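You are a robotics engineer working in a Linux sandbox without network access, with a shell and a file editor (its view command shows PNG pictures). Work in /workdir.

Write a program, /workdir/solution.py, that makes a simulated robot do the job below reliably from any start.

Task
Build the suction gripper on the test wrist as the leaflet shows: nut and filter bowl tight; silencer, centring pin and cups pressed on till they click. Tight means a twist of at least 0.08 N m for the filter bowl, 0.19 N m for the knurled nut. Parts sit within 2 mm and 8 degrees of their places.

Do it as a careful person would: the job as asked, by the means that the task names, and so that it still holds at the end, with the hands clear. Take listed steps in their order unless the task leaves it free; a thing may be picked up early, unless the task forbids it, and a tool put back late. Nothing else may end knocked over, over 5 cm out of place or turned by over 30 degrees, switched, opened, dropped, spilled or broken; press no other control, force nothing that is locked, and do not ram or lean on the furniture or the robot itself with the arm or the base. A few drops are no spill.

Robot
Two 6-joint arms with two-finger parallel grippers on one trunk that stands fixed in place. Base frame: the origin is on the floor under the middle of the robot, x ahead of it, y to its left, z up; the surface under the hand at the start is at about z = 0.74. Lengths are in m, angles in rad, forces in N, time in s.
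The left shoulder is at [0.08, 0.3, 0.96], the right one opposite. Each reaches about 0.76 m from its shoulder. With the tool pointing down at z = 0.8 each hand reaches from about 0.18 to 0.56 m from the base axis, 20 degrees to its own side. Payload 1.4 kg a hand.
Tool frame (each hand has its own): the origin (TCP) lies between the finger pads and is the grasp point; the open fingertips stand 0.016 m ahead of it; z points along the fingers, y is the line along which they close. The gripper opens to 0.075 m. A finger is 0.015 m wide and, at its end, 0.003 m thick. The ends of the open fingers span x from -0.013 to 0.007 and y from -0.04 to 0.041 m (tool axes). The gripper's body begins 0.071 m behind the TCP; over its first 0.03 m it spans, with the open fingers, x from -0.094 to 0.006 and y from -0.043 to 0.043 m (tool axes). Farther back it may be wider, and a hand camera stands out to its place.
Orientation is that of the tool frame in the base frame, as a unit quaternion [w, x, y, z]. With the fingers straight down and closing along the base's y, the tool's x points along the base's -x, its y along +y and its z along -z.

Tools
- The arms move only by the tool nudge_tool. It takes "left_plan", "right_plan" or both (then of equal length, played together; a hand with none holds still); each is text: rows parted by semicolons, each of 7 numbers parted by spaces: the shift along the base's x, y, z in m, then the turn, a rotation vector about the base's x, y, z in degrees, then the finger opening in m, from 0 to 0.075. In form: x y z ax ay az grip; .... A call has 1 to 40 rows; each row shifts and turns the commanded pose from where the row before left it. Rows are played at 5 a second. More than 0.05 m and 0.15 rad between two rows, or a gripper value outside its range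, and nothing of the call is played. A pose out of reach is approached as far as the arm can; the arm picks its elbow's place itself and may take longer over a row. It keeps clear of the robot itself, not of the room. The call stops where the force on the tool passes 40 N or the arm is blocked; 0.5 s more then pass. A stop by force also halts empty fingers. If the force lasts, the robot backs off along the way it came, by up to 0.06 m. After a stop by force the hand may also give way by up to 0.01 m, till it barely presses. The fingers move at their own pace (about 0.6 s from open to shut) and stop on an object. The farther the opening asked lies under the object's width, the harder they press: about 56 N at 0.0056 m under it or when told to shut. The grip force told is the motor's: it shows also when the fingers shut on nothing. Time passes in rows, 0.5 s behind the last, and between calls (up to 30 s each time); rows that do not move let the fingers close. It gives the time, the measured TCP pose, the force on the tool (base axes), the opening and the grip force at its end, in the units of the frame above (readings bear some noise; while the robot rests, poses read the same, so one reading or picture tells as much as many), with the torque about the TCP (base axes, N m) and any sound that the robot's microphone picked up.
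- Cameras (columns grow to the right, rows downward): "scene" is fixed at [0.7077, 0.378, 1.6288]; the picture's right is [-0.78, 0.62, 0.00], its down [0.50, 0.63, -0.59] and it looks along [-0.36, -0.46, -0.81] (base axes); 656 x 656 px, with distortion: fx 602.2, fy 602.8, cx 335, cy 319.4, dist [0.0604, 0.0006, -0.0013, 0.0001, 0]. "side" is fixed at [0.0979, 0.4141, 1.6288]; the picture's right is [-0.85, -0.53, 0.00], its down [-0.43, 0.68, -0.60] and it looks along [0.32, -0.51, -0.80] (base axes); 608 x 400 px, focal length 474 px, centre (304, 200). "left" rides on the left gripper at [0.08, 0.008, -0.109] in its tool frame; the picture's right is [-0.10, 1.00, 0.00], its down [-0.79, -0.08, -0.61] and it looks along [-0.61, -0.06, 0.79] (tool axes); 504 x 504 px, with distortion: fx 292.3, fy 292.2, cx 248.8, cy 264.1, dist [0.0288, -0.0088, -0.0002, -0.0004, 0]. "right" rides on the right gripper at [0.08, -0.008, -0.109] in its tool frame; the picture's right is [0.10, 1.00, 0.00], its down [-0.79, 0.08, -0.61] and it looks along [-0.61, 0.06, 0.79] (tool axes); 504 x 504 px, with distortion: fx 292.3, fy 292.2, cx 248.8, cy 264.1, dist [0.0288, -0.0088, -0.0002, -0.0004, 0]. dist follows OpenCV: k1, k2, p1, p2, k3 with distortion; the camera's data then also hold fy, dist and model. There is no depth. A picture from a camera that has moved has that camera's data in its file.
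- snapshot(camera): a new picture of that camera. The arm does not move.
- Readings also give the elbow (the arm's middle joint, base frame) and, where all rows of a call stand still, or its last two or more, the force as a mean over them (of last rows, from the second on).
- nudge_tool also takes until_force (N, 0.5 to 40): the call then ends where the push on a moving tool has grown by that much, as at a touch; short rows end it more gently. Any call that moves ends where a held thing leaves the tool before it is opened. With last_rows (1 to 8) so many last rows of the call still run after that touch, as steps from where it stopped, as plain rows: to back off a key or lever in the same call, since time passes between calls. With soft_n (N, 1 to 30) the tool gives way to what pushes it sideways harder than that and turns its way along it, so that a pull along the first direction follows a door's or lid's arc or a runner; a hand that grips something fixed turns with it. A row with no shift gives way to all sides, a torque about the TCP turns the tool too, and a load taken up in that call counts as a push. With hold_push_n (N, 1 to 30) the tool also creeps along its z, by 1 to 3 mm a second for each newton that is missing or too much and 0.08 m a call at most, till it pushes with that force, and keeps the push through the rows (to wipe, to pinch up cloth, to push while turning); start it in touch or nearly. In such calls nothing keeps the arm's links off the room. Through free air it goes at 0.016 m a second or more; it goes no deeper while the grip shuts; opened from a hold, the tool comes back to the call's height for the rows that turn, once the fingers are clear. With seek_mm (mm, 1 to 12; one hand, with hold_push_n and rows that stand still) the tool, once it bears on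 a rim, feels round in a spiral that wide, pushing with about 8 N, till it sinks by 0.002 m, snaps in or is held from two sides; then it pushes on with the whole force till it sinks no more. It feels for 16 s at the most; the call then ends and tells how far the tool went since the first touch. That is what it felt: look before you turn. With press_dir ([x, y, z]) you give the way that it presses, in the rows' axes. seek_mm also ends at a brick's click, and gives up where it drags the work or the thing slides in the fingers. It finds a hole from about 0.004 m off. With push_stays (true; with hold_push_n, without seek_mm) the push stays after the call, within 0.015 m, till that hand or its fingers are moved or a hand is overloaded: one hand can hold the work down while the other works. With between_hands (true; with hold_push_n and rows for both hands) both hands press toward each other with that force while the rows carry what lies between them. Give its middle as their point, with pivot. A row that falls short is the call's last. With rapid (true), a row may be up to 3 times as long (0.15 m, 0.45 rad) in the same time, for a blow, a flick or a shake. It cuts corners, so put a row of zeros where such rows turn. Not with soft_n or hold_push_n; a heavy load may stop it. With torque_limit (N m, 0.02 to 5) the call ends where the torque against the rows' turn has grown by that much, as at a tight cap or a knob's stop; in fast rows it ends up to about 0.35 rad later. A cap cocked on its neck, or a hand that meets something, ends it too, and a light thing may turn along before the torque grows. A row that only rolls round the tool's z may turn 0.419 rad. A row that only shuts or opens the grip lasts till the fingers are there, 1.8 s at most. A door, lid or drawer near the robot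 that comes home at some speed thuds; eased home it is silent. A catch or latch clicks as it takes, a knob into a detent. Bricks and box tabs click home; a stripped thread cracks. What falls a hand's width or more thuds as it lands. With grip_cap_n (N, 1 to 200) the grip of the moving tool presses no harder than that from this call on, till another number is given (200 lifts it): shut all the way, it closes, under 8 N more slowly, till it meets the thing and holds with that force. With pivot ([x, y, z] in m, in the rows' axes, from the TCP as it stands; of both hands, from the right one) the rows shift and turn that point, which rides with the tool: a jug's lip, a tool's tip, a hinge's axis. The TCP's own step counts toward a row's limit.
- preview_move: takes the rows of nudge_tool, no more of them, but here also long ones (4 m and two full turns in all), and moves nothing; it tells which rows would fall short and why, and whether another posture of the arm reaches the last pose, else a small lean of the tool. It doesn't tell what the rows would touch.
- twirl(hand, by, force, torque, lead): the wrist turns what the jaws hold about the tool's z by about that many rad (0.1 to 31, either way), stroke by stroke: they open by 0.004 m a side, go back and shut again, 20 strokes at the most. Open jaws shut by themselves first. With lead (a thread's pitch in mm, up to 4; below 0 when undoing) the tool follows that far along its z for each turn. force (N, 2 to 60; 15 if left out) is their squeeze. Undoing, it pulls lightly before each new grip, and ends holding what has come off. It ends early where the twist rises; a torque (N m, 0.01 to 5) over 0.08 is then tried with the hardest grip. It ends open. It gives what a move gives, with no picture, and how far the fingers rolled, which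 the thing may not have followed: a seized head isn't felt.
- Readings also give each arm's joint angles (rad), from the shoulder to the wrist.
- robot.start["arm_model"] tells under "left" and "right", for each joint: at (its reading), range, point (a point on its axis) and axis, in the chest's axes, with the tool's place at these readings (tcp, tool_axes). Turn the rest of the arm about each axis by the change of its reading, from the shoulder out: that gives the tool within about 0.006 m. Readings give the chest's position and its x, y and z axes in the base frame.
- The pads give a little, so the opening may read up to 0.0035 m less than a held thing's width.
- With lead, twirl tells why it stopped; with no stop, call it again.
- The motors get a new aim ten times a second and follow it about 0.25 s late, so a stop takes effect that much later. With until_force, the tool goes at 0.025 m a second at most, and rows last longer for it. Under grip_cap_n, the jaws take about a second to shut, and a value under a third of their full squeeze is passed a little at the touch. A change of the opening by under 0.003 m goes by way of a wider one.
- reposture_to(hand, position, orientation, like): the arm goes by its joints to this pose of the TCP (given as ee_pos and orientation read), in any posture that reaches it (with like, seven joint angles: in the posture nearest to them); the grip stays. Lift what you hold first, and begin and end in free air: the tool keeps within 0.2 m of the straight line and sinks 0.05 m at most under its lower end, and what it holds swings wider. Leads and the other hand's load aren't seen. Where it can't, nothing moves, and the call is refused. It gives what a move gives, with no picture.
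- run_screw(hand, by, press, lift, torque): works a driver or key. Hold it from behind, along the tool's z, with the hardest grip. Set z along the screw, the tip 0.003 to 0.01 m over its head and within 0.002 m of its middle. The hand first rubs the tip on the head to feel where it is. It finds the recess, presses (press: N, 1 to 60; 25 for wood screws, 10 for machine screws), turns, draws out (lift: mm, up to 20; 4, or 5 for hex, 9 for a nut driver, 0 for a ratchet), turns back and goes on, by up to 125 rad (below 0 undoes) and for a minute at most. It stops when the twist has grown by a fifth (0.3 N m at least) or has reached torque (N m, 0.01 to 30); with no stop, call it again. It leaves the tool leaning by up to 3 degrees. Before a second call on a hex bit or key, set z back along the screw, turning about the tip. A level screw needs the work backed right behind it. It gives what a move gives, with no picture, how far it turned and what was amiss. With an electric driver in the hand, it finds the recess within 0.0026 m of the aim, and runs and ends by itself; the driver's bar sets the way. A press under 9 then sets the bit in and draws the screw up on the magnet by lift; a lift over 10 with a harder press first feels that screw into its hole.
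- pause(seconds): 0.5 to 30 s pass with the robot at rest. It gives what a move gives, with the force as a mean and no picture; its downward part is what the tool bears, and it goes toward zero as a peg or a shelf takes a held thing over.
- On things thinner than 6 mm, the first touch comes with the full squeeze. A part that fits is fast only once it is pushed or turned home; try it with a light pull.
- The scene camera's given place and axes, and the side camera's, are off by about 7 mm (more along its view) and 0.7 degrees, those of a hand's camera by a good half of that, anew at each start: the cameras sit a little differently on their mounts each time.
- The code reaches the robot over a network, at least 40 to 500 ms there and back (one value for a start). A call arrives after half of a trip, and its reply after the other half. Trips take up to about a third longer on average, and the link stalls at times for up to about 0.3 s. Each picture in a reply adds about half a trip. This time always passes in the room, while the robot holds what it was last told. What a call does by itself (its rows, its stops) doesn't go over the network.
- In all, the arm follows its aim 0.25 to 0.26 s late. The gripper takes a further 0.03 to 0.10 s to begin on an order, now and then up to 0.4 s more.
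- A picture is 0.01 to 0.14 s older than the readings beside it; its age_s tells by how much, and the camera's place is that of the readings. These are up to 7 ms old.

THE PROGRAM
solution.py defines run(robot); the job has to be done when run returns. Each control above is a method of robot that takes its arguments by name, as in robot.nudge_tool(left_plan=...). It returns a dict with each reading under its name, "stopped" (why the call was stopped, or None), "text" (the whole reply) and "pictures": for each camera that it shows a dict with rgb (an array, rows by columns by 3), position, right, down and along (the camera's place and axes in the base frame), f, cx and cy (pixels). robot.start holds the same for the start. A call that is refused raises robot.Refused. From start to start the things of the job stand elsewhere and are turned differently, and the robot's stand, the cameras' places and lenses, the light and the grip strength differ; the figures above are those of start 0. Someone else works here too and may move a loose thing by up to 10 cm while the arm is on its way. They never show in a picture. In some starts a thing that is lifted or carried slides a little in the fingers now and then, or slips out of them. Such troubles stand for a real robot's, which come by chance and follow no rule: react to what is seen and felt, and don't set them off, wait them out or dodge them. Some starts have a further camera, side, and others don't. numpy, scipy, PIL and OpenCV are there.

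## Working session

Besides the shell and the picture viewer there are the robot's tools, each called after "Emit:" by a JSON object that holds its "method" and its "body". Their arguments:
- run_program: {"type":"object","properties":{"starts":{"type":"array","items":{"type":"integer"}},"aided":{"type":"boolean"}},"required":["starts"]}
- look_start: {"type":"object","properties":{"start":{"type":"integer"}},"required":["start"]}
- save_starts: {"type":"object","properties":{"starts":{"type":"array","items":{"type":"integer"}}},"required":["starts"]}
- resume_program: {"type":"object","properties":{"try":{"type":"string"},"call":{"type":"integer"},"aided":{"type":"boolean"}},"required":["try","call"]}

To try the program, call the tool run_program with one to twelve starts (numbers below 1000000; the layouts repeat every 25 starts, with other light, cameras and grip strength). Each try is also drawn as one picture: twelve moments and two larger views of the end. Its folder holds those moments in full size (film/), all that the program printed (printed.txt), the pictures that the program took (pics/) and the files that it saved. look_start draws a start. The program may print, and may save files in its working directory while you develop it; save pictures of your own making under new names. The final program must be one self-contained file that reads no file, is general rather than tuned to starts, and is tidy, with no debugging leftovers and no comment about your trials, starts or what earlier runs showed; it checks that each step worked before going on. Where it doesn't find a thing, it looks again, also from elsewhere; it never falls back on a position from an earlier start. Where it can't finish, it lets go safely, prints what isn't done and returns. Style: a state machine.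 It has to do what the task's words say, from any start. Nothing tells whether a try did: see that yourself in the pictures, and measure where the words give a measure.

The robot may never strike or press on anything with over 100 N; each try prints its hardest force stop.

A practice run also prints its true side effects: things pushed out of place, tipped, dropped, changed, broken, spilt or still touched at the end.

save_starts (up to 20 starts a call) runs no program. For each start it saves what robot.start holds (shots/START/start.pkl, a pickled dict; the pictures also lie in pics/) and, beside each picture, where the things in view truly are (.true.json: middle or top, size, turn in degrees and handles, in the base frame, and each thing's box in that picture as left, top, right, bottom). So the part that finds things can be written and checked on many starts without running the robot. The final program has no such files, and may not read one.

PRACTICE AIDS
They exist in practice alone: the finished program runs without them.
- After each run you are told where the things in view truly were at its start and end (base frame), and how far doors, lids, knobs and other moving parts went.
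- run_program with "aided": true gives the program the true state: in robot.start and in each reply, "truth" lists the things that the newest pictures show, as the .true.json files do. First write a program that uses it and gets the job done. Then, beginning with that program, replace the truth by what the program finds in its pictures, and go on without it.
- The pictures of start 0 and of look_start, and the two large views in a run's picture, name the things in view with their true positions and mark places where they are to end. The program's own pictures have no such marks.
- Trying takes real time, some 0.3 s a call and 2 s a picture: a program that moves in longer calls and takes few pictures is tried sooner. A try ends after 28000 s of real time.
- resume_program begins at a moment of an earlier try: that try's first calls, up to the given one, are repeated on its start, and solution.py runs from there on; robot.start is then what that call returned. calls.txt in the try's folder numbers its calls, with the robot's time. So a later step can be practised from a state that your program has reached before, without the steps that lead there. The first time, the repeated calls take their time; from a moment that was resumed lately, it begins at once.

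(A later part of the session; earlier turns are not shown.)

```bash
cd /workdir && ls && wc -l src/* dev/drops.py dev/trace.py && cat dev/drops.py
```

```text
ba0.pkl
ba0.py
ba1.pkl
ba1.py
ba2.log
ba2.pkl
build.py
build_dev.py
cal0.py
cams.pkl
core.py
dev
fing.py
finger.pkl
geo.py
geomodel.py
pics
resume.txt
runs
shots
show_ba.py
solution.py
src
start0
survey.py
t1.py
util.py
v
views.pkl
x_views.py
xlib.py
    13 src/00_head.py
    94 src/10_frames.py
   118 src/20_shape.py
   139 src/25_parts.py
   216 src/30_picture.py
   130 src/35_search.py
   100 src/40_kinematics.py
   199 src/50_world.py
   217 src/60_arm.py
   276 src/70_plan.py
    37 src/75_seats.py
   163 src/80_cell.py
   304 src/85_skills.py
   122 src/87_screw.py
   248 src/90_job.py
    25 dev/drops.py
    67 dev/trace.py
  2468 total
class Job(Job):
    """experiment: drop parts and picture them"""
    def choose(self):
        rng=self.__dict__.setdefault('rng',np.random.default_rng(int(abs(self.robot.start['truth'][0]['centre'][0]*1000+self.robot.start['truth'][1]['yaw']))))
        todo=self.__dict__.setdefault('todo',[self.loose(k)[i] for k,i in [(NUT,0),(CUP,0),(SILENCER,0),(BOWL,0),(PIN,0),(CUP,1),(CARTRIDGE,0),(ELEMENT,0),(STEM,0),(CUP,2),(KEEPER,0),(COUPLING,0),(MANIFOLD,0),(EJECTOR,0)] if len(self.loose(k))>i])
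        self.setbacks=0
        if not todo: return None
        part=todo.pop(0); self.seat=self.open_seat(part.kind); self.part=part
        if not part.known: return self.choose
        self.move=self.plan(part)
        if not self.move.arm: return self.choose
        self.approach(); self.take(part,self.move.grasp); arm=self.arm
        h=rng.choice([0.01,.05,.12]); self.travel(arm,shifted(arm.hand.pose,UP*h+unit((arm.chain.root-arm.hand.pose[:3,3])*(1,1,0))*h*.3))
        p=part.pose[:3,3].copy(); others=[np.array(t['centre']) for t in REC.truth if t['name']==part.kind.name and np.linalg.norm(t['centre']-p)>.04]
        arm.set_grip(min(part.kind.width+.004,.075)); arm.load=None; self.robot.pause(seconds=3)
        self.place(part.kind,frame(np.r_[p[:2],0]),5,part); part.known=False
        self.go_to_view(np.r_[p[:2],TABLE],.27,0); self.look(self.arm)
        T=[t for t in REC.truth if t['name']==part.kind.name and all(np.linalg.norm(t['centre']-o)>.005 for o in others)]
        t=min(T,key=lambda t:np.linalg.norm(t['centre'][:2]-p[:2]),default=None)
        log('===== DROP',_nm(part),'h %d'%((p[2]-TABLE)*1000),t and ('moved %d tilt %s'%(np.linalg.norm(t['centre'][:2]-p[:2])*1000,t['tilt']),t['centre'],t['foot_top_z'],t['yaw']))
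        if t and t['tilt']>10:
            for turn in (.7,-.7):
                if self.go_to_view(np.array(t['centre']),.22,turn): self.look(self.arm)
        self.part=None
        return self.choose
```

```bash
cd /workdir && cat src/00_head* src/10_* src/20_* src/25_* src/30_*
```

```text
import contextlib
import functools
import itertools

import cv2
import numpy as np
from scipy.linalg import block_diag
from scipy.spatial import ConvexHull
from scipy.spatial.transform import Rotation

PIXEL_ORIGIN = 0.5
FAINT_EDGE = 0.05
EDGE_NOISE = 1.0
# ---------------------------------------------------------------- frames

MM = 0.001
DEG = np.pi / 180
UP = np.array([0.0, 0.0, 1.0])
TABLE = 0.74


class Trouble(Exception):
    """A step didn't work out."""


def unit(v):
    return v / np.maximum(np.linalg.norm(v, axis=-1, keepdims=True), 1e-12)


def wrap(angle, period=2 * np.pi):
    return (angle + period / 2) % period - period / 2


def rotation(vector):
    return cv2.Rodrigues(np.array(vector, float))[0]


def rotation_vector(matrix):
    return Rotation.from_matrix(matrix).as_rotvec()


def frame(position=(0, 0, 0), axes=None, yaw=0.0):
    pose = np.eye(4)
    pose[:3, :3] = rotation(UP * yaw) if axes is None else axes
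    pose[:3, 3] = position
    return pose


def inverse(pose):
    return frame(-pose[:3, :3].T @ pose[:3, 3], pose[:3, :3].T)


def apply(pose, points):
    return np.asarray(points) @ pose[:3, :3].T + pose[:3, 3]


def shifted(pose, shift):
    return frame(pose[:3, 3] + shift, pose[:3, :3])


def nudged(pose, step):
    """The pose after a small shift and turn, both in its own axes."""
    return pose @ frame(step[:3], rotation(step[3:]))


def step_between(pose, other):
    relative = inverse(pose) @ other
    return np.r_[relative[:3, 3], rotation_vector(relative[:3, :3])]


def skew(v):
    return np.array([[0, -v[2], v[1]], [v[2], 0, -v[0]], [-v[1], v[0], 0]])


def adjoint(pose):
    """Takes a small step in the pose's own axes to the same step in the outer frame."""
    axes = pose[:3, :3]
    return np.block([[axes, skew(pose[:3, 3]) @ axes], [np.zeros((3, 3)), axes]])


def yaw_of(pose):
    return np.arctan2(pose[1, 0] - pose[0, 1], pose[0, 0] + pose[1, 1])


def lean_of(pose):
    return np.arccos(np.clip(pose[2, 2], -1, 1))


def stands(pose):
    return pose[2, 2] > 0.95


def spread(shift, turn):
    """Covariance of a small step, from deviations in mm and degrees."""
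    return np.diag(np.r_[np.broadcast_to(shift, 3) * MM, np.broadcast_to(turn, 3) * DEG] ** 2)


def in_own_axes(pose, covariance):
    """The covariance of a step in the outer frame's axes, in those of the pose."""
    axes = np.kron(np.eye(2), pose[:3, :3])
    return axes.T @ covariance @ axes


def about(point, covariance):
    """The covariance of a step whose turns go round the point instead of the origin."""
    return adjoint(frame(point)) @ covariance @ adjoint(frame(point)).T

# ---------------------------------------------------------------- solid models

FACES = 20


def circle(radius, at=(0, 0), count=None, start=0.0, sweep=2 * np.pi):
    count = count or int(np.clip(5 * radius, 14, 80))
    angles = start + sweep * (np.arange(count) + 0.5) / count
    return np.c_[np.cos(angles), np.sin(angles)] * radius + at


def rounded_box(half_x, half_y, radius):
    corners = [(1, 1), (-1, 1), (-1, -1), (1, -1)]
    angles = np.linspace(0, np.pi / 2, 4)
    return np.vstack([np.c_[np.cos(angles + k * np.pi / 2), np.sin(angles + k * np.pi / 2)] * radius
                      + (sx * (half_x - radius), sy * (half_y - radius))
                      for k, (sx, sy) in enumerate(corners)])


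def at_height(points, z):
    return np.c_[points, np.full(len(points), float(z))]


class Shape:
    """The edges that a body shows and the convex lumps that it hides things with. Built in mm."""

    def __init__(self):
        self.edges, self.walls, self.lumps, self.corners = [], [], [], []

    def edge(self, points, tangents, weight=1.0):
        self.edges.append(np.c_[points * MM, unit(tangents), np.full(len(points), weight)])
        return self

    def line(self, a, b, weight=1.0, pitch=2.0):
        a, b = np.array(a, float), np.array(b, float)
        count = max(1, int(round(np.linalg.norm(b - a) / pitch)))
        along = (np.arange(count)[:, None] + 0.5) / count
        return self.edge(a + along * (b - a), np.tile(b - a, (count, 1)), weight)

    def ring(self, radius, z, at=(0, 0), weight=1.0):
        points = circle(radius, at)
        return self.edge(at_height(points, z), np.cross(UP, at_height(points - at, 0)), weight)

    def outline(self, polygon, z, weight=1.0):
        for a, b in zip(at_height(polygon, z), np.roll(at_height(polygon, z), -1, axis=0)):
            self.line(a, b, weight)
        return self

    def lump(self, points):
        planes = ConvexHull(points).equations
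        planes = planes[np.unique(planes.round(3) + 0.0, axis=0, return_index=True)[1]]
        self.lumps.append(np.resize(planes * (1, 1, 1, MM), (FACES, 4)))
        self.corners.append(np.asarray(points) * MM)
        return self

    def prism(self, polygon, low, high):
        return self.lump(np.vstack([at_height(polygon, low), at_height(polygon, high)]))

    def turned(self, profile, at=(0, 0), weight=1.0):
        """A body of revolution from (radius, height[, weight of its ring]) corners, bottom up."""
        for corner in profile:
            if corner[2:] != (0,):
                self.ring(corner[0], corner[1], at, weight * (corner[2:] or (1,))[0])
        for (r0, z0, *_), (r1, z1, *_) in zip(profile, profile[1:]):
            if z1 - z0 > 0.2:
                count = max(1, int(round((z1 - z0) / 1.3)))
                along = (np.arange(count) + 0.5) / count
                self.walls += [(at[0] * MM, at[1] * MM, (r0 + s * (r1 - r0)) * MM, (z0 + s * (z1 - z0)) * MM,
                                (r1 - r0) / (z1 - z0), weight) for s in along]
                self.lump(np.vstack([at_height(circle(r0, at, 16), z0), at_height(circle(r1, at, 16), z1)]))
        return self

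    def done(self):
        self.edges = np.vstack(self.edges) if self.edges else np.zeros((0, 7))
        self.walls = np.array(self.walls).reshape(-1, 6)
        self.lumps = np.array(self.lumps)
        self.pieces, self.corners = self.corners, np.vstack(self.corners)
        self.middle = (self.corners.min(0) + self.corners.max(0)) / 2
        self.size = np.linalg.norm(self.corners - self.middle, axis=1).max()
        self.height = self.corners[:, 2].max()
        self.radius = np.linalg.norm(self.corners[:, :2], axis=1).max()
        sides = [self.walls[::3, [0, 1, 3]] + self.walls[::3, 2:3] * (x, y, 0) for x, y in circle(1, count=6)]
        self.skin = np.vstack([self.edges[::3, :3]] + sides)
        return self

    def outline_from(self, eye):
        """Edge points, their tangents and weights, with the round walls' contours as seen from eye."""
        centre, radius, z, slope, weight = self.walls[:, :2], *self.walls[:, 2:].T
        toward = eye[:2] - centre
        cosine = (radius + slope * (eye[2] - z)) / np.maximum(np.linalg.norm(toward, axis=1), 1e-9)
        rows = [self.edges]
        for side in (-1, 1):
            angle = np.arctan2(toward[:, 1], toward[:, 0]) + side * np.arccos(np.clip(cosine, -1, 1))
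            out = np.c_[np.cos(angle), np.sin(angle)]
            rows.append(np.c_[centre + out * radius[:, None], z, unit(np.c_[out * slope[:, None], np.ones(len(z))]),
                              weight * (np.abs(cosine) < 0.98)])
        rows = np.vstack(rows)
        return rows[:, :3], rows[:, 3:6], rows[:, 6]

    def hides(self, eye, points, margin):
        """Which points the body, grown by margin, hides from eye."""
        hidden = np.zeros(len(points), bool)
        rays = points - eye
        along = np.clip(rays @ (self.middle - eye) / (rays ** 2).sum(1), 0, 1)
        near = np.linalg.norm(eye + along[:, None] * rays - self.middle, axis=1) < self.size + max(margin, 0)
        if near.any():
            start = (self.lumps[..., :3] @ eye + self.lumps[..., 3] - margin)[..., None]
            rate = self.lumps[..., :3] @ rays[near].T
            crossing = -start / np.where(np.abs(rate) < 1e-12, 1e-12, rate)
            enter = np.where(rate <= -1e-12, crossing, 0).max(1)
            leave = np.where(rate > -1e-12, crossing, 1).min(1)
            hidden[near] = (enter < leave).any(0)
        return hidden

    def distance(self, points):
        """About how far the points lie outside the body."""
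        return (self.lumps[..., :3] @ points.T + self.lumps[..., 3:]).max(1).min(0)

# ---------------------------------------------------------------- the parts, the fixtures and the hand

MAT = 1.2
SQUARE = np.array([(1, 1), (-1, 1), (-1, -1), (1, -1)])
STEM_PLACES = 25.46 * SQUARE
COUPLING_PINS = [(-20, 0), (14, 0)]
EJECTOR_PINS = [(0, -12), (0, 12)]
FILTER_PLACE, NOZZLE_PLACE, DOWEL_PLACE = (-56, 0), (56, 0), (0, -20)


def wrist_shape(foot):
    plate = SQUARE * (55, 49.85)
    shape = Shape().outline(plate, 7.6).outline(plate, foot, 0.5).prism(plate, 0, 7.6)
    for corner in SQUARE * (47, 41.9):
        shape.turned([(3.9, 7.6, 0), (3.9, 10.9)], corner)
    shape.turned([(33, 7.6), (33, 14.6, 0), (35.1, 14.6), (35.1, 22.8), (35.1, 46.3), (31.4, 46.3, 0), (31.4, 55)])
    shape.turned([(3.93, 55), (3.93, 112.4), (3.93, 142.4, 0), (3.1, 145.2)])
    return shape.turned([(2.83, 55), (2.83, 62.7)], DOWEL_PLACE)


def rack_shape(foot):
    shape = Shape().outline(SQUARE * (100, 17), 15).prism(SQUARE * (100, 17), 0, 16)
    shape.outline(SQUARE * (113, 18), 3, 0.5).prism(SQUARE * (115, 18), 0, 7)
    for k in range(-2, 3):
        shape.ring(5.2, 15, (40 * k, 0), 2)
    return shape


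def board_shape(foot):
    """The leaflet's board, which leans back on a stand."""
    low, halfway, top = (np.array([(-211, 0, 2), (211, 0, 2)]) + np.array([0, 0.5, 0.866]) * h for h in (0, 200, 310))
    shape = Shape().line(*low, pitch=3).line(low[0], halfway[0], pitch=3).line(low[1], halfway[1], pitch=3)
    return shape.lump(np.vstack([low, top, low * (1, 1, 0), top * (1, 1, 0)]))


def coupling_shape(foot):
    shape = Shape().turned([(27.8, foot), (27.8, 12)]).ring(4, 12).ring(3, 12, DOWEL_PLACE)
    for place in COUPLING_PINS:
        shape.turned([(3, 12), (3, 19)], place)
    return shape


def ejector_shape(foot):
    outline = rounded_box(72, 18, 7.9)
    shape = Shape().outline(outline, 22).outline(outline, foot, 0.5).prism(outline, 0, 22)
    shape.ring(3.9, 22).ring(5.9, 22, NOZZLE_PLACE)
    for place in COUPLING_PINS:
        shape.ring(2.95, 22, place)
    for place in EJECTOR_PINS:
        shape.turned([(2.5, 22), (2.5, 29)], place)
    return shape.turned([(11, 22), (11, 27.5), (2.75, 27.5), (2.75, 43.8)], FILTER_PLACE)


def cross_shape(foot, height, bore):
    arc = np.linspace(-np.pi / 4, 3 * np.pi / 4, 11)
    arm = np.vstack([(21.1, 6.96), np.c_[np.cos(arc), np.sin(arc)] * 10 + STEM_PLACES[0], (6.96, 21.1)])
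    arms = [arm @ rotation(UP * k * np.pi / 2)[:2, :2].T for k in range(4)]
    shape = Shape().outline(np.vstack(arms), height).outline(np.vstack(arms), foot, 0.5).ring(4, height)
    shape.prism(np.vstack([arm[[0, -1]] for arm in arms]), 0, height)
    for arm, place in zip(arms, STEM_PLACES):
        shape.prism(arm[[0, 1, 3, 5, 7, 9, 11, 12]], 0, height).ring(bore, height, place)
    return shape


def manifold_shape(foot):
    return cross_shape(foot, 12, 4.9).ring(2.5, 12, EJECTOR_PINS[0]).ring(2.5, 12, EJECTOR_PINS[1])


def round_shape(profile, bore=None):
    def build(foot):
        shape = Shape().turned([(profile[0][0], foot)] + profile)
        return shape.ring(*bore) if bore else shape
    return build


class Kind:
    """A sort of thing: its model, a point of telling colour, where the pads take it (width, heights), after what turn
    it looks the same, after what turn it can be gripped again and the poses in which it may rest."""

    def __init__(self, name, build, colour, mark, width=0, heights=(), period=0.0, count=1, square=0.0, weight=0.0):
        self.name, self.period, self.count, self.square, self.weight = name, period, count, square, weight
        self.standing, self.shape = build(MAT).done(), build(0).done()
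        self.colour, self.mark = colour, np.array(mark) * MM
        self.width, self.heights = width * MM, np.array(heights) * MM
        self.rests = [np.eye(4)] if period else [np.eye(4), lying(self.shape)]


def lying(shape):
    """The pose in which a round part lies on its side."""
    profile = np.c_[np.linalg.norm(shape.corners[:, :2], axis=1), shape.corners[:, 2]]
    sides = ConvexHull(np.vstack([profile, profile * (-1, 1)])).equations
    out, up, depth = sides[np.argmax((sides[:, 0] > 0.5) * (sides @ (0, shape.middle[2], 1) + 1))]
    return frame(-UP * depth, rotation((0, np.arctan2(out, -up), 0)))


WRIST = Kind("test wrist", wrist_shape, "steel", (0, 0, 55), period=2 * np.pi)
RACK = Kind("rack", rack_shape, "steel", (0, 0, 15), period=np.pi)
BOARD = Kind("leaflet", board_shape, "white", (0, 0, 2), period=2 * np.pi)
COUPLING = Kind("coupling", coupling_shape, "red", (0, 10, 12), 56, [4.5, 2.5, 6.5], 2 * np.pi, weight=1.0)
EJECTOR = Kind("ejector body", ejector_shape, "brass", (-56, 0, 27.5), 36, [6, 11], 2 * np.pi, square=np.pi, weight=3.3)
MANIFOLD = Kind("manifold", manifold_shape, "black", (0, 0, 12), 42.2, [6.3], np.pi, square=np.pi / 2, weight=1.0)
KEEPER = Kind("keeper plate", lambda foot: cross_shape(foot, 8, 6), "brass", (0, 0, 8), 42.2, [1.8], np.pi / 2,
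              square=np.pi / 2, weight=1.0)
ELEMENT = Kind("filter element", round_shape([(7.5, 20)], (2.9, 20)), "white", (0, 0, 9), 15, [6, 11])
CARTRIDGE = Kind("nozzle cartridge", round_shape([(5.5, 24.2, 0), (5.7, 24.2, 2), (5.7, 29.2, 0), (5.3, 29.8)]), "green",
                 (0, 0, 27.5), 11.4, [18])
BOWL = Kind("filter bowl", round_shape([(14.3, 32.7)]), "clear", (0, 0, 16), 28.6, [14])
SILENCER = Kind("silencer", round_shape([(9.65, 27.9)]), "black", (0, 0, 14), 19.3, [11])
STEM = Kind("cup stem", round_shape([(4.6, 10.5, 0), (7.8, 10.5, 0.5), (7.8, 13.6), (5.95, 13.6, 0), (5.95, 35),
                                     (3.46, 35, 0), (3.46, 44.3)]), "steel", (0, 0, 22), 12, [21], count=4)
NUT = Kind("knurled nut", round_shape([(8.5, 10.8, 0), (12, 10.8), (12, 22)], (4, 22)), "brass", (0, 0, 11), 24, [10])
PIN = Kind("centring pin", round_shape([(7.4, 12.2), (3, 12.2, 0), (3, 20.4, 0), (0.9, 24)]), "white", (0, 0, 9), 14.8, [2.5, 6])
CUP = Kind("suction cup", round_shape([(8, 9.1, 0), (13, 12.4), (9.7, 16, 0), (13.85, 22.4)]), "blue", (0, 0, 14), 27, [8],
           count=4)
FIXTURES, FACING = [WRIST, RACK, BOARD], -np.pi / 2
PARTS = [COUPLING, EJECTOR, ELEMENT, CARTRIDGE, BOWL, SILENCER, MANIFOLD, STEM, KEEPER, NUT, PIN, CUP]

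FINGER_Z = np.array([16, 12, 7, 1, -6, -14, -24, -36, -48, -61.5])
FINGER_FAR = np.array([-4.4, -8.2, -12.7, -17.9, -22.3, -27.5, -33.8, -41.7, -64, -92])
FINGER_NEAR = np.interp(FINGER_Z, [0, 16], [8.3, 6.1])
FINGER_THICK = np.array([2.6, 3, 3.3, 3.6, 4.7, 6.2, 10.5, 15.5, 20.5, 27])


@functools.lru_cache(64)
def hand_shape(opening, camera=True):
    """The gripper in the tool frame, for an opening in mm."""
    shape = Shape()
    far, near = np.c_[FINGER_FAR, 0 * FINGER_Z, FINGER_Z], np.c_[FINGER_NEAR, FINGER_THICK, FINGER_Z]
    corners = np.stack([far, far + near * (0, 1, 0), near, near * (1, 0, 1)], 1)
    for side in (-1, 1):
        outline = (np.vstack([far[7::-1], near[0] * (1, 0, 1), near[:9]]) + (0, opening / 2, 0)) * (1, side, 1)
        for a, b in zip(outline, outline[1:]):
            shape.line(a, b, pitch=1.5)
        for rows in ([0, 3, 5], [5, 9]):
            shape.lump((corners[rows].reshape(-1, 3) + (0, opening / 2, 0)) * (1, side, 1))
    shape.prism(SQUARE * (51, 46) + (-44, 0), -190, FINGER_Z[-1])
    if camera:
        shape.prism(SQUARE * (21, 20) + (86, 0), -138, -100).prism(SQUARE * (35, 12) + (35, 0), -130, -104)
    return shape.done()
# ---------------------------------------------------------------- pictures and model fitting

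def disc(radius):
    return cv2.getStructuringElement(cv2.MORPH_ELLIPSE, (2 * radius + 1,) * 2)


class Picture:
    """One camera picture. Points are given in the camera's frame: right, down, along."""

    def __init__(self, data):
        self.rgb = np.asarray(data["rgb"])
        self.pose = frame(data["position"], Rotation.from_matrix(
            np.array([data["right"], data["down"], data["along"]], float).T).as_matrix())
        self.focal = np.float32([data["f"], data.get("fy", data["f"])])
        self.centre = np.float32([data["cx"], data["cy"]]) - PIXEL_ORIGIN
        self.dist = np.float32(data.get("dist", np.zeros(5)))
        self.extent = np.array(self.rgb.shape[1::-1])
        light = np.log(self.rgb.astype(np.float32) + 25)
        self.tones = cv2.GaussianBlur(cv2.transform(light, 2 * np.eye(3) - 1 / 3), (0, 0), 0.6)

    def edges(self):
        """How much each pixel looks like an edge, times the cosine and sine of twice its normal's angle."""
        gx, gy = (cv2.Sobel(self.tones, cv2.CV_32F, *order, scale=1 / 8) for order in ((1, 0), (0, 1)))
        xx, xy, yy = (cv2.transform(product, np.ones((1, 3))) for product in (gx * gx, gx * gy, gy * gy))
        return np.dstack([xx - yy, 2 * xy]) / (xx + yy + FAINT_EDGE ** 2)[..., None]

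    def edge_maps(self):
        """For each of eight directions, how much each pixel looks like an edge with that normal."""
        return [cv2.GaussianBlur(np.maximum(cv2.transform(self.edges, np.array([[np.cos(a), np.sin(a)]])), -0.3), (0, 0), 0.8)
                for a in np.arange(8) * np.pi / 4]

    def project(self, points):
        depth = np.maximum(points[..., 2], 1e-3)
        x, y = points[..., 0] / depth, points[..., 1] / depth
        k1, k2, p1, p2, k3 = self.dist
        r2 = np.minimum(x * x + y * y, 3)
        gain = 1 + r2 * (k1 + r2 * (k2 + r2 * k3)) + 2 * p1 * y + 2 * p2 * x
        return np.stack([(x * gain + p2 * r2) * self.focal[0] + self.centre[0],
                         (y * gain + p1 * r2) * self.focal[1] + self.centre[1]], -1)

    def rays(self, pixels):
        matrix = np.array([[self.focal[0], 0, self.centre[0]], [0, self.focal[1], self.centre[1]], [0, 0, 1]])
        flat = cv2.undistortPoints(np.array(pixels, float).reshape(-1, 1, 2), matrix, self.dist).reshape(-1, 2)
        return unit(np.c_[flat, np.ones(len(flat))])

    def shows(self, points, border=3):
        pixels = self.project(points)
        return (points[..., 2] > 0.02) & (pixels > border).all(-1) & (pixels < self.extent - 1 - border).all(-1)

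    def silhouette(self, bodies, grow=0):
        """The pixels that bodies (shape, pose in the camera) cover."""
        mask = np.zeros(self.rgb.shape[:2], np.uint8)
        for shape, pose in bodies:
            for points in (apply(pose, piece) for piece in shape.pieces):
                if points[:, 2].min() > 0.005:
                    cv2.fillConvexPoly(mask, cv2.convexHull(np.int32(self.project(points) * 8)), 1, shift=3)
        return cv2.dilate(mask, disc(grow)) > 0

    def sample(self, pixels, image=None):
        pixels = pixels.astype(np.float32)
        return cv2.remap(self.tones if image is None else image, pixels[..., 0], pixels[..., 1],
                         cv2.INTER_CUBIC, borderMode=cv2.BORDER_REPLICATE)

    def contrast(self, pixels, normals, offsets):
        """How fast the colour changes across each edge point, at evenly spaced offsets along its normal."""
        pitch = offsets[1] - offsets[0]
        offsets = np.r_[offsets[0] - pitch, offsets, offsets[-1] + pitch]
        line = pixels[:, None] + offsets[None, :, None] * normals[:, None]
        along = normals[:, None, ::-1] * (1, -1)
        tones = sum(self.sample(line + k * along) for k in (-1, 0, 1)) / 3
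        return np.linalg.norm(tones[:, 2:] - tones[:, :-2], axis=2) / (2 * pitch)


def may_hide(shape, place, other, pose):
    """Whether the balls round two bodies in a camera's frame overlap in its picture."""
    middles = np.array([apply(place, shape.middle), apply(pose, other.middle)])
    sizes = np.arcsin(np.minimum((np.array([shape.size, other.size]) + 0.01) / np.linalg.norm(middles, axis=1), 1))
    return sizes.max() > 1.5 or np.dot(*unit(middles)) > np.cos(sizes.sum())


def visible_edges(picture, pose, bodies, screens=()):
    """Edge points of bodies (shape, pose in the model) that show with the model at pose in the camera.

    screens are further bodies (shape, pose in the camera) that may stand in the way.
    """
    eye = inverse(pose)[:3, 3]
    rows = []
    for shape, place in bodies:
        points, tangents, weights = shape.outline_from(apply(inverse(place), eye))
        rows.append(np.c_[apply(place, points), tangents @ place[:3, :3].T, weights])
    rows = np.vstack(rows)
    keep = (rows[:, 6] > 0) & picture.shows(apply(pose, rows[:, :3]))
    covers = [(shape, place, -0.15 * MM) for shape, place in bodies]
    covers += [(shape, inverse(pose) @ place, 0.8 * MM) for shape, place in screens]
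    for shape, place, margin in covers:
        back = inverse(place)
        keep[keep] = ~shape.hides(apply(back, eye), apply(back, rows[keep, :3]), margin)
    return rows[:, :3], rows[:, 3:6], rows[:, 6] * keep


def edge_pixels(picture, pose, points, tangents):
    pixels = picture.project(apply(pose, points))
    along = unit(picture.project(apply(pose, points + 0.1 * MM * tangents)) - pixels)
    return pixels, along[:, ::-1] * (1, -1)


def nearest_edges(picture, pixels, normals, width):
    """Offset of the likeliest colour edge near each pixel, and how far it can be trusted (0 to 1)."""
    offsets = np.arange(-np.ceil(2.5 * width + 1), np.ceil(2.5 * width + 1) + 0.1, 0.5)
    contrast = picture.contrast(pixels, normals, offsets)
    inner = contrast[:, 1:-1]
    peak = (inner >= contrast[:, :-2]) & (inner > contrast[:, 2:])
    strength = inner ** 2 / (inner ** 2 + FAINT_EDGE ** 2)
    score = peak * strength * inner ** 0.3 * np.exp(-0.5 * (offsets[1:-1] / (1.3 * width)) ** 2)
    best, row = score.argmax(1), np.arange(len(pixels))
    before, here, after = (contrast[row, best + k] for k in range(3))
    fraction = np.clip((before - after) / np.minimum(2 * (before - 2 * here + after), -1e-9), -0.5, 0.5)
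    return offsets[best + 1] + 0.5 * fraction, (peak * strength)[row, best]


def shift_scores(picture, pixels, normals, weights, reach):
    """How well the edge points fit the picture for each whole shift of up to reach pixels."""
    scores = np.zeros((2 * reach + 1, 2 * reach + 1), np.float32)
    bins = np.round(np.arctan2(normals[:, 1], normals[:, 0]) * 8 / np.pi).astype(int) % 8
    for (u, v), k, weight in zip(np.round(pixels).astype(int) - reach, bins, weights):
        patch = picture.edge_maps[k][max(v, 0):max(v + len(scores), 0), max(u, 0):max(u + len(scores), 0)]
        scores[max(-v, 0):, max(-u, 0):][:patch.shape[0], :patch.shape[1]] += np.float32(weight) * patch
    return scores / max(weights.sum(), 1e-9)


def pixel_rates(picture, pose, points):
    """How the pixels of the model's points move with a small step of the model: (n, 2, 6)."""
    seen = apply(pose, points)
    pixels = picture.project(seen)
    rates = np.stack([picture.project(seen + 1e-5 * axis) - pixels for axis in pose[:3, :3].T], -1) / 1e-5
    return np.concatenate([rates, np.cross(points[:, None], rates)], -1)


class Fit:
    """A model's pose in a camera, refined on the picture's edges from a guess of known covariance.

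    support is the share of its edges that the picture bears out, weakest that share in the worst direction.
    """

    def __init__(self, picture, bodies, guess, covariance, screens=(), start=None, widths=(2.5, 1.5, 1.0, 0.7)):
        prior = np.linalg.inv(covariance)
        self.pose = guess if start is None else start
        self.info, self.covariance = np.zeros((6, 6)), covariance
        self.support, self.weakest, self.count = 0.0, 0.0, 0.0
        screens = [(shape, place) for shape, place in screens if may_hide(shape, place, bodies[0][0], self.pose)]
        for width in widths:
            points, tangents, weights = visible_edges(picture, self.pose, bodies, screens)
            points, tangents, weights = (a[weights > 0] for a in (points, tangents, weights))
            if len(points) < 8:
                break
            pixels, normals = edge_pixels(picture, self.pose, points, tangents)
            offsets, trust = nearest_edges(picture, pixels, normals, width)
            rates = np.einsum("ni,nij->nj", normals, pixel_rates(picture, self.pose, points))
            pull = step_between(self.pose, guess)
            step = np.zeros(6)
            for _ in range(5):
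                agree = 1 / (1 + ((offsets - rates @ step) / (0.7 * width)) ** 2) ** 1.5
                weight = weights * trust * agree / max(EDGE_NOISE, width) ** 2
                self.info = rates.T @ (weight[:, None] * rates)
                step = np.linalg.solve(self.info + prior, rates.T @ (weight * offsets) + prior @ pull)
            self.pose = nudged(self.pose, step)
            self.covariance = np.linalg.inv(self.info + prior)
            self.count = weights.sum()
            self.support = (weights * trust * agree).sum() / self.count
            met, asked = (normals.T * weights * trust * agree) @ normals, (normals.T * weights) @ normals + np.eye(2)
            self.weakest = np.linalg.eigvals(np.linalg.solve(asked, met)).real.min()
        miss = step_between(self.pose, guess)
        self.surprise = miss @ prior @ miss


def likely_starts(picture, bodies, guess, covariance, screens=(), most=2):
    """Poses near the guess at which the model's edges best meet the picture's: a grid over the steps that change the
    model's look, and for each of them all the shifts of the whole."""
    points, tangents, weights = visible_edges(picture, guess, bodies, screens)
    keep = np.flatnonzero(weights > 0)
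    if len(keep) < 8:
        return [guess]
    keep = keep[::len(keep) // 200 + 1]
    pixels, normals = edge_pixels(picture, guess, points[keep], tangents[keep])
    rates, weights = pixel_rates(picture, guess, points[keep]), weights[keep]
    rate = np.average(rates, axis=0, weights=weights)
    blur = rate @ covariance @ rate.T + 0.5 * np.eye(2)
    gain = covariance @ rate.T @ np.linalg.inv(blur)
    rest = np.linalg.cholesky(covariance - gain @ rate @ covariance)
    _, warps, ways = np.linalg.svd(np.einsum("ni,nij->nj", normals, rates) @ rest / np.sqrt(len(keep)), False)
    grids = [np.linspace(-2.4, 2.4, 2 * count + 1) * (count > 0) for count in np.minimum(warps[:3] * 1.2, 3).astype(int)]
    reach = int(np.clip(3.5 * np.sqrt(blur.diagonal().max()), 4, 70))
    shifts = np.stack(np.meshgrid(*[np.arange(-reach, reach + 1)] * 2), -1)
    far = np.einsum("...i,ij,...j", shifts, np.linalg.inv(blur), shifts).astype(np.float32)
    steps, scores = [], []
    for amounts in sorted(itertools.product(*grids), key=np.linalg.norm)[:45]:
        steps.append(rest @ ways[:3].T @ amounts)
        scores.append(shift_scores(picture, pixels + rates @ steps[-1], normals, weights, reach)
                      - 0.005 * (far + float(np.dot(amounts, amounts))))
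    best, scores = np.argmax(scores, axis=0), np.max(scores, axis=0)
    peaks = np.flatnonzero(scores == cv2.dilate(scores, np.ones((5, 5))))
    peaks = peaks[np.argsort(-scores.flat[peaks])[:most]]
    return [nudged(guess, steps[best.flat[k]] + gain @ shifts.reshape(-1, 2)[k]) for k in peaks]


def find(picture, bodies, guess, covariance, screens=(), most=2):
    """The best fit near the guess. If the nearest edges give a poor one, farther ones are tried."""
    starts, fits = likely_starts(picture, bodies, guess, covariance, screens, most), []
    for widths in ((2, 1.3, 1, 0.8), (4, 3, 2, 1.3, 1, 0.8)):
        fits += [Fit(picture, bodies, guess, covariance, screens, start, widths) for start in starts]
        best = max(fits, key=lambda fit: fit.support - 0.002 * fit.surprise)
        if best.support > 0.5:
            break
    return best
```

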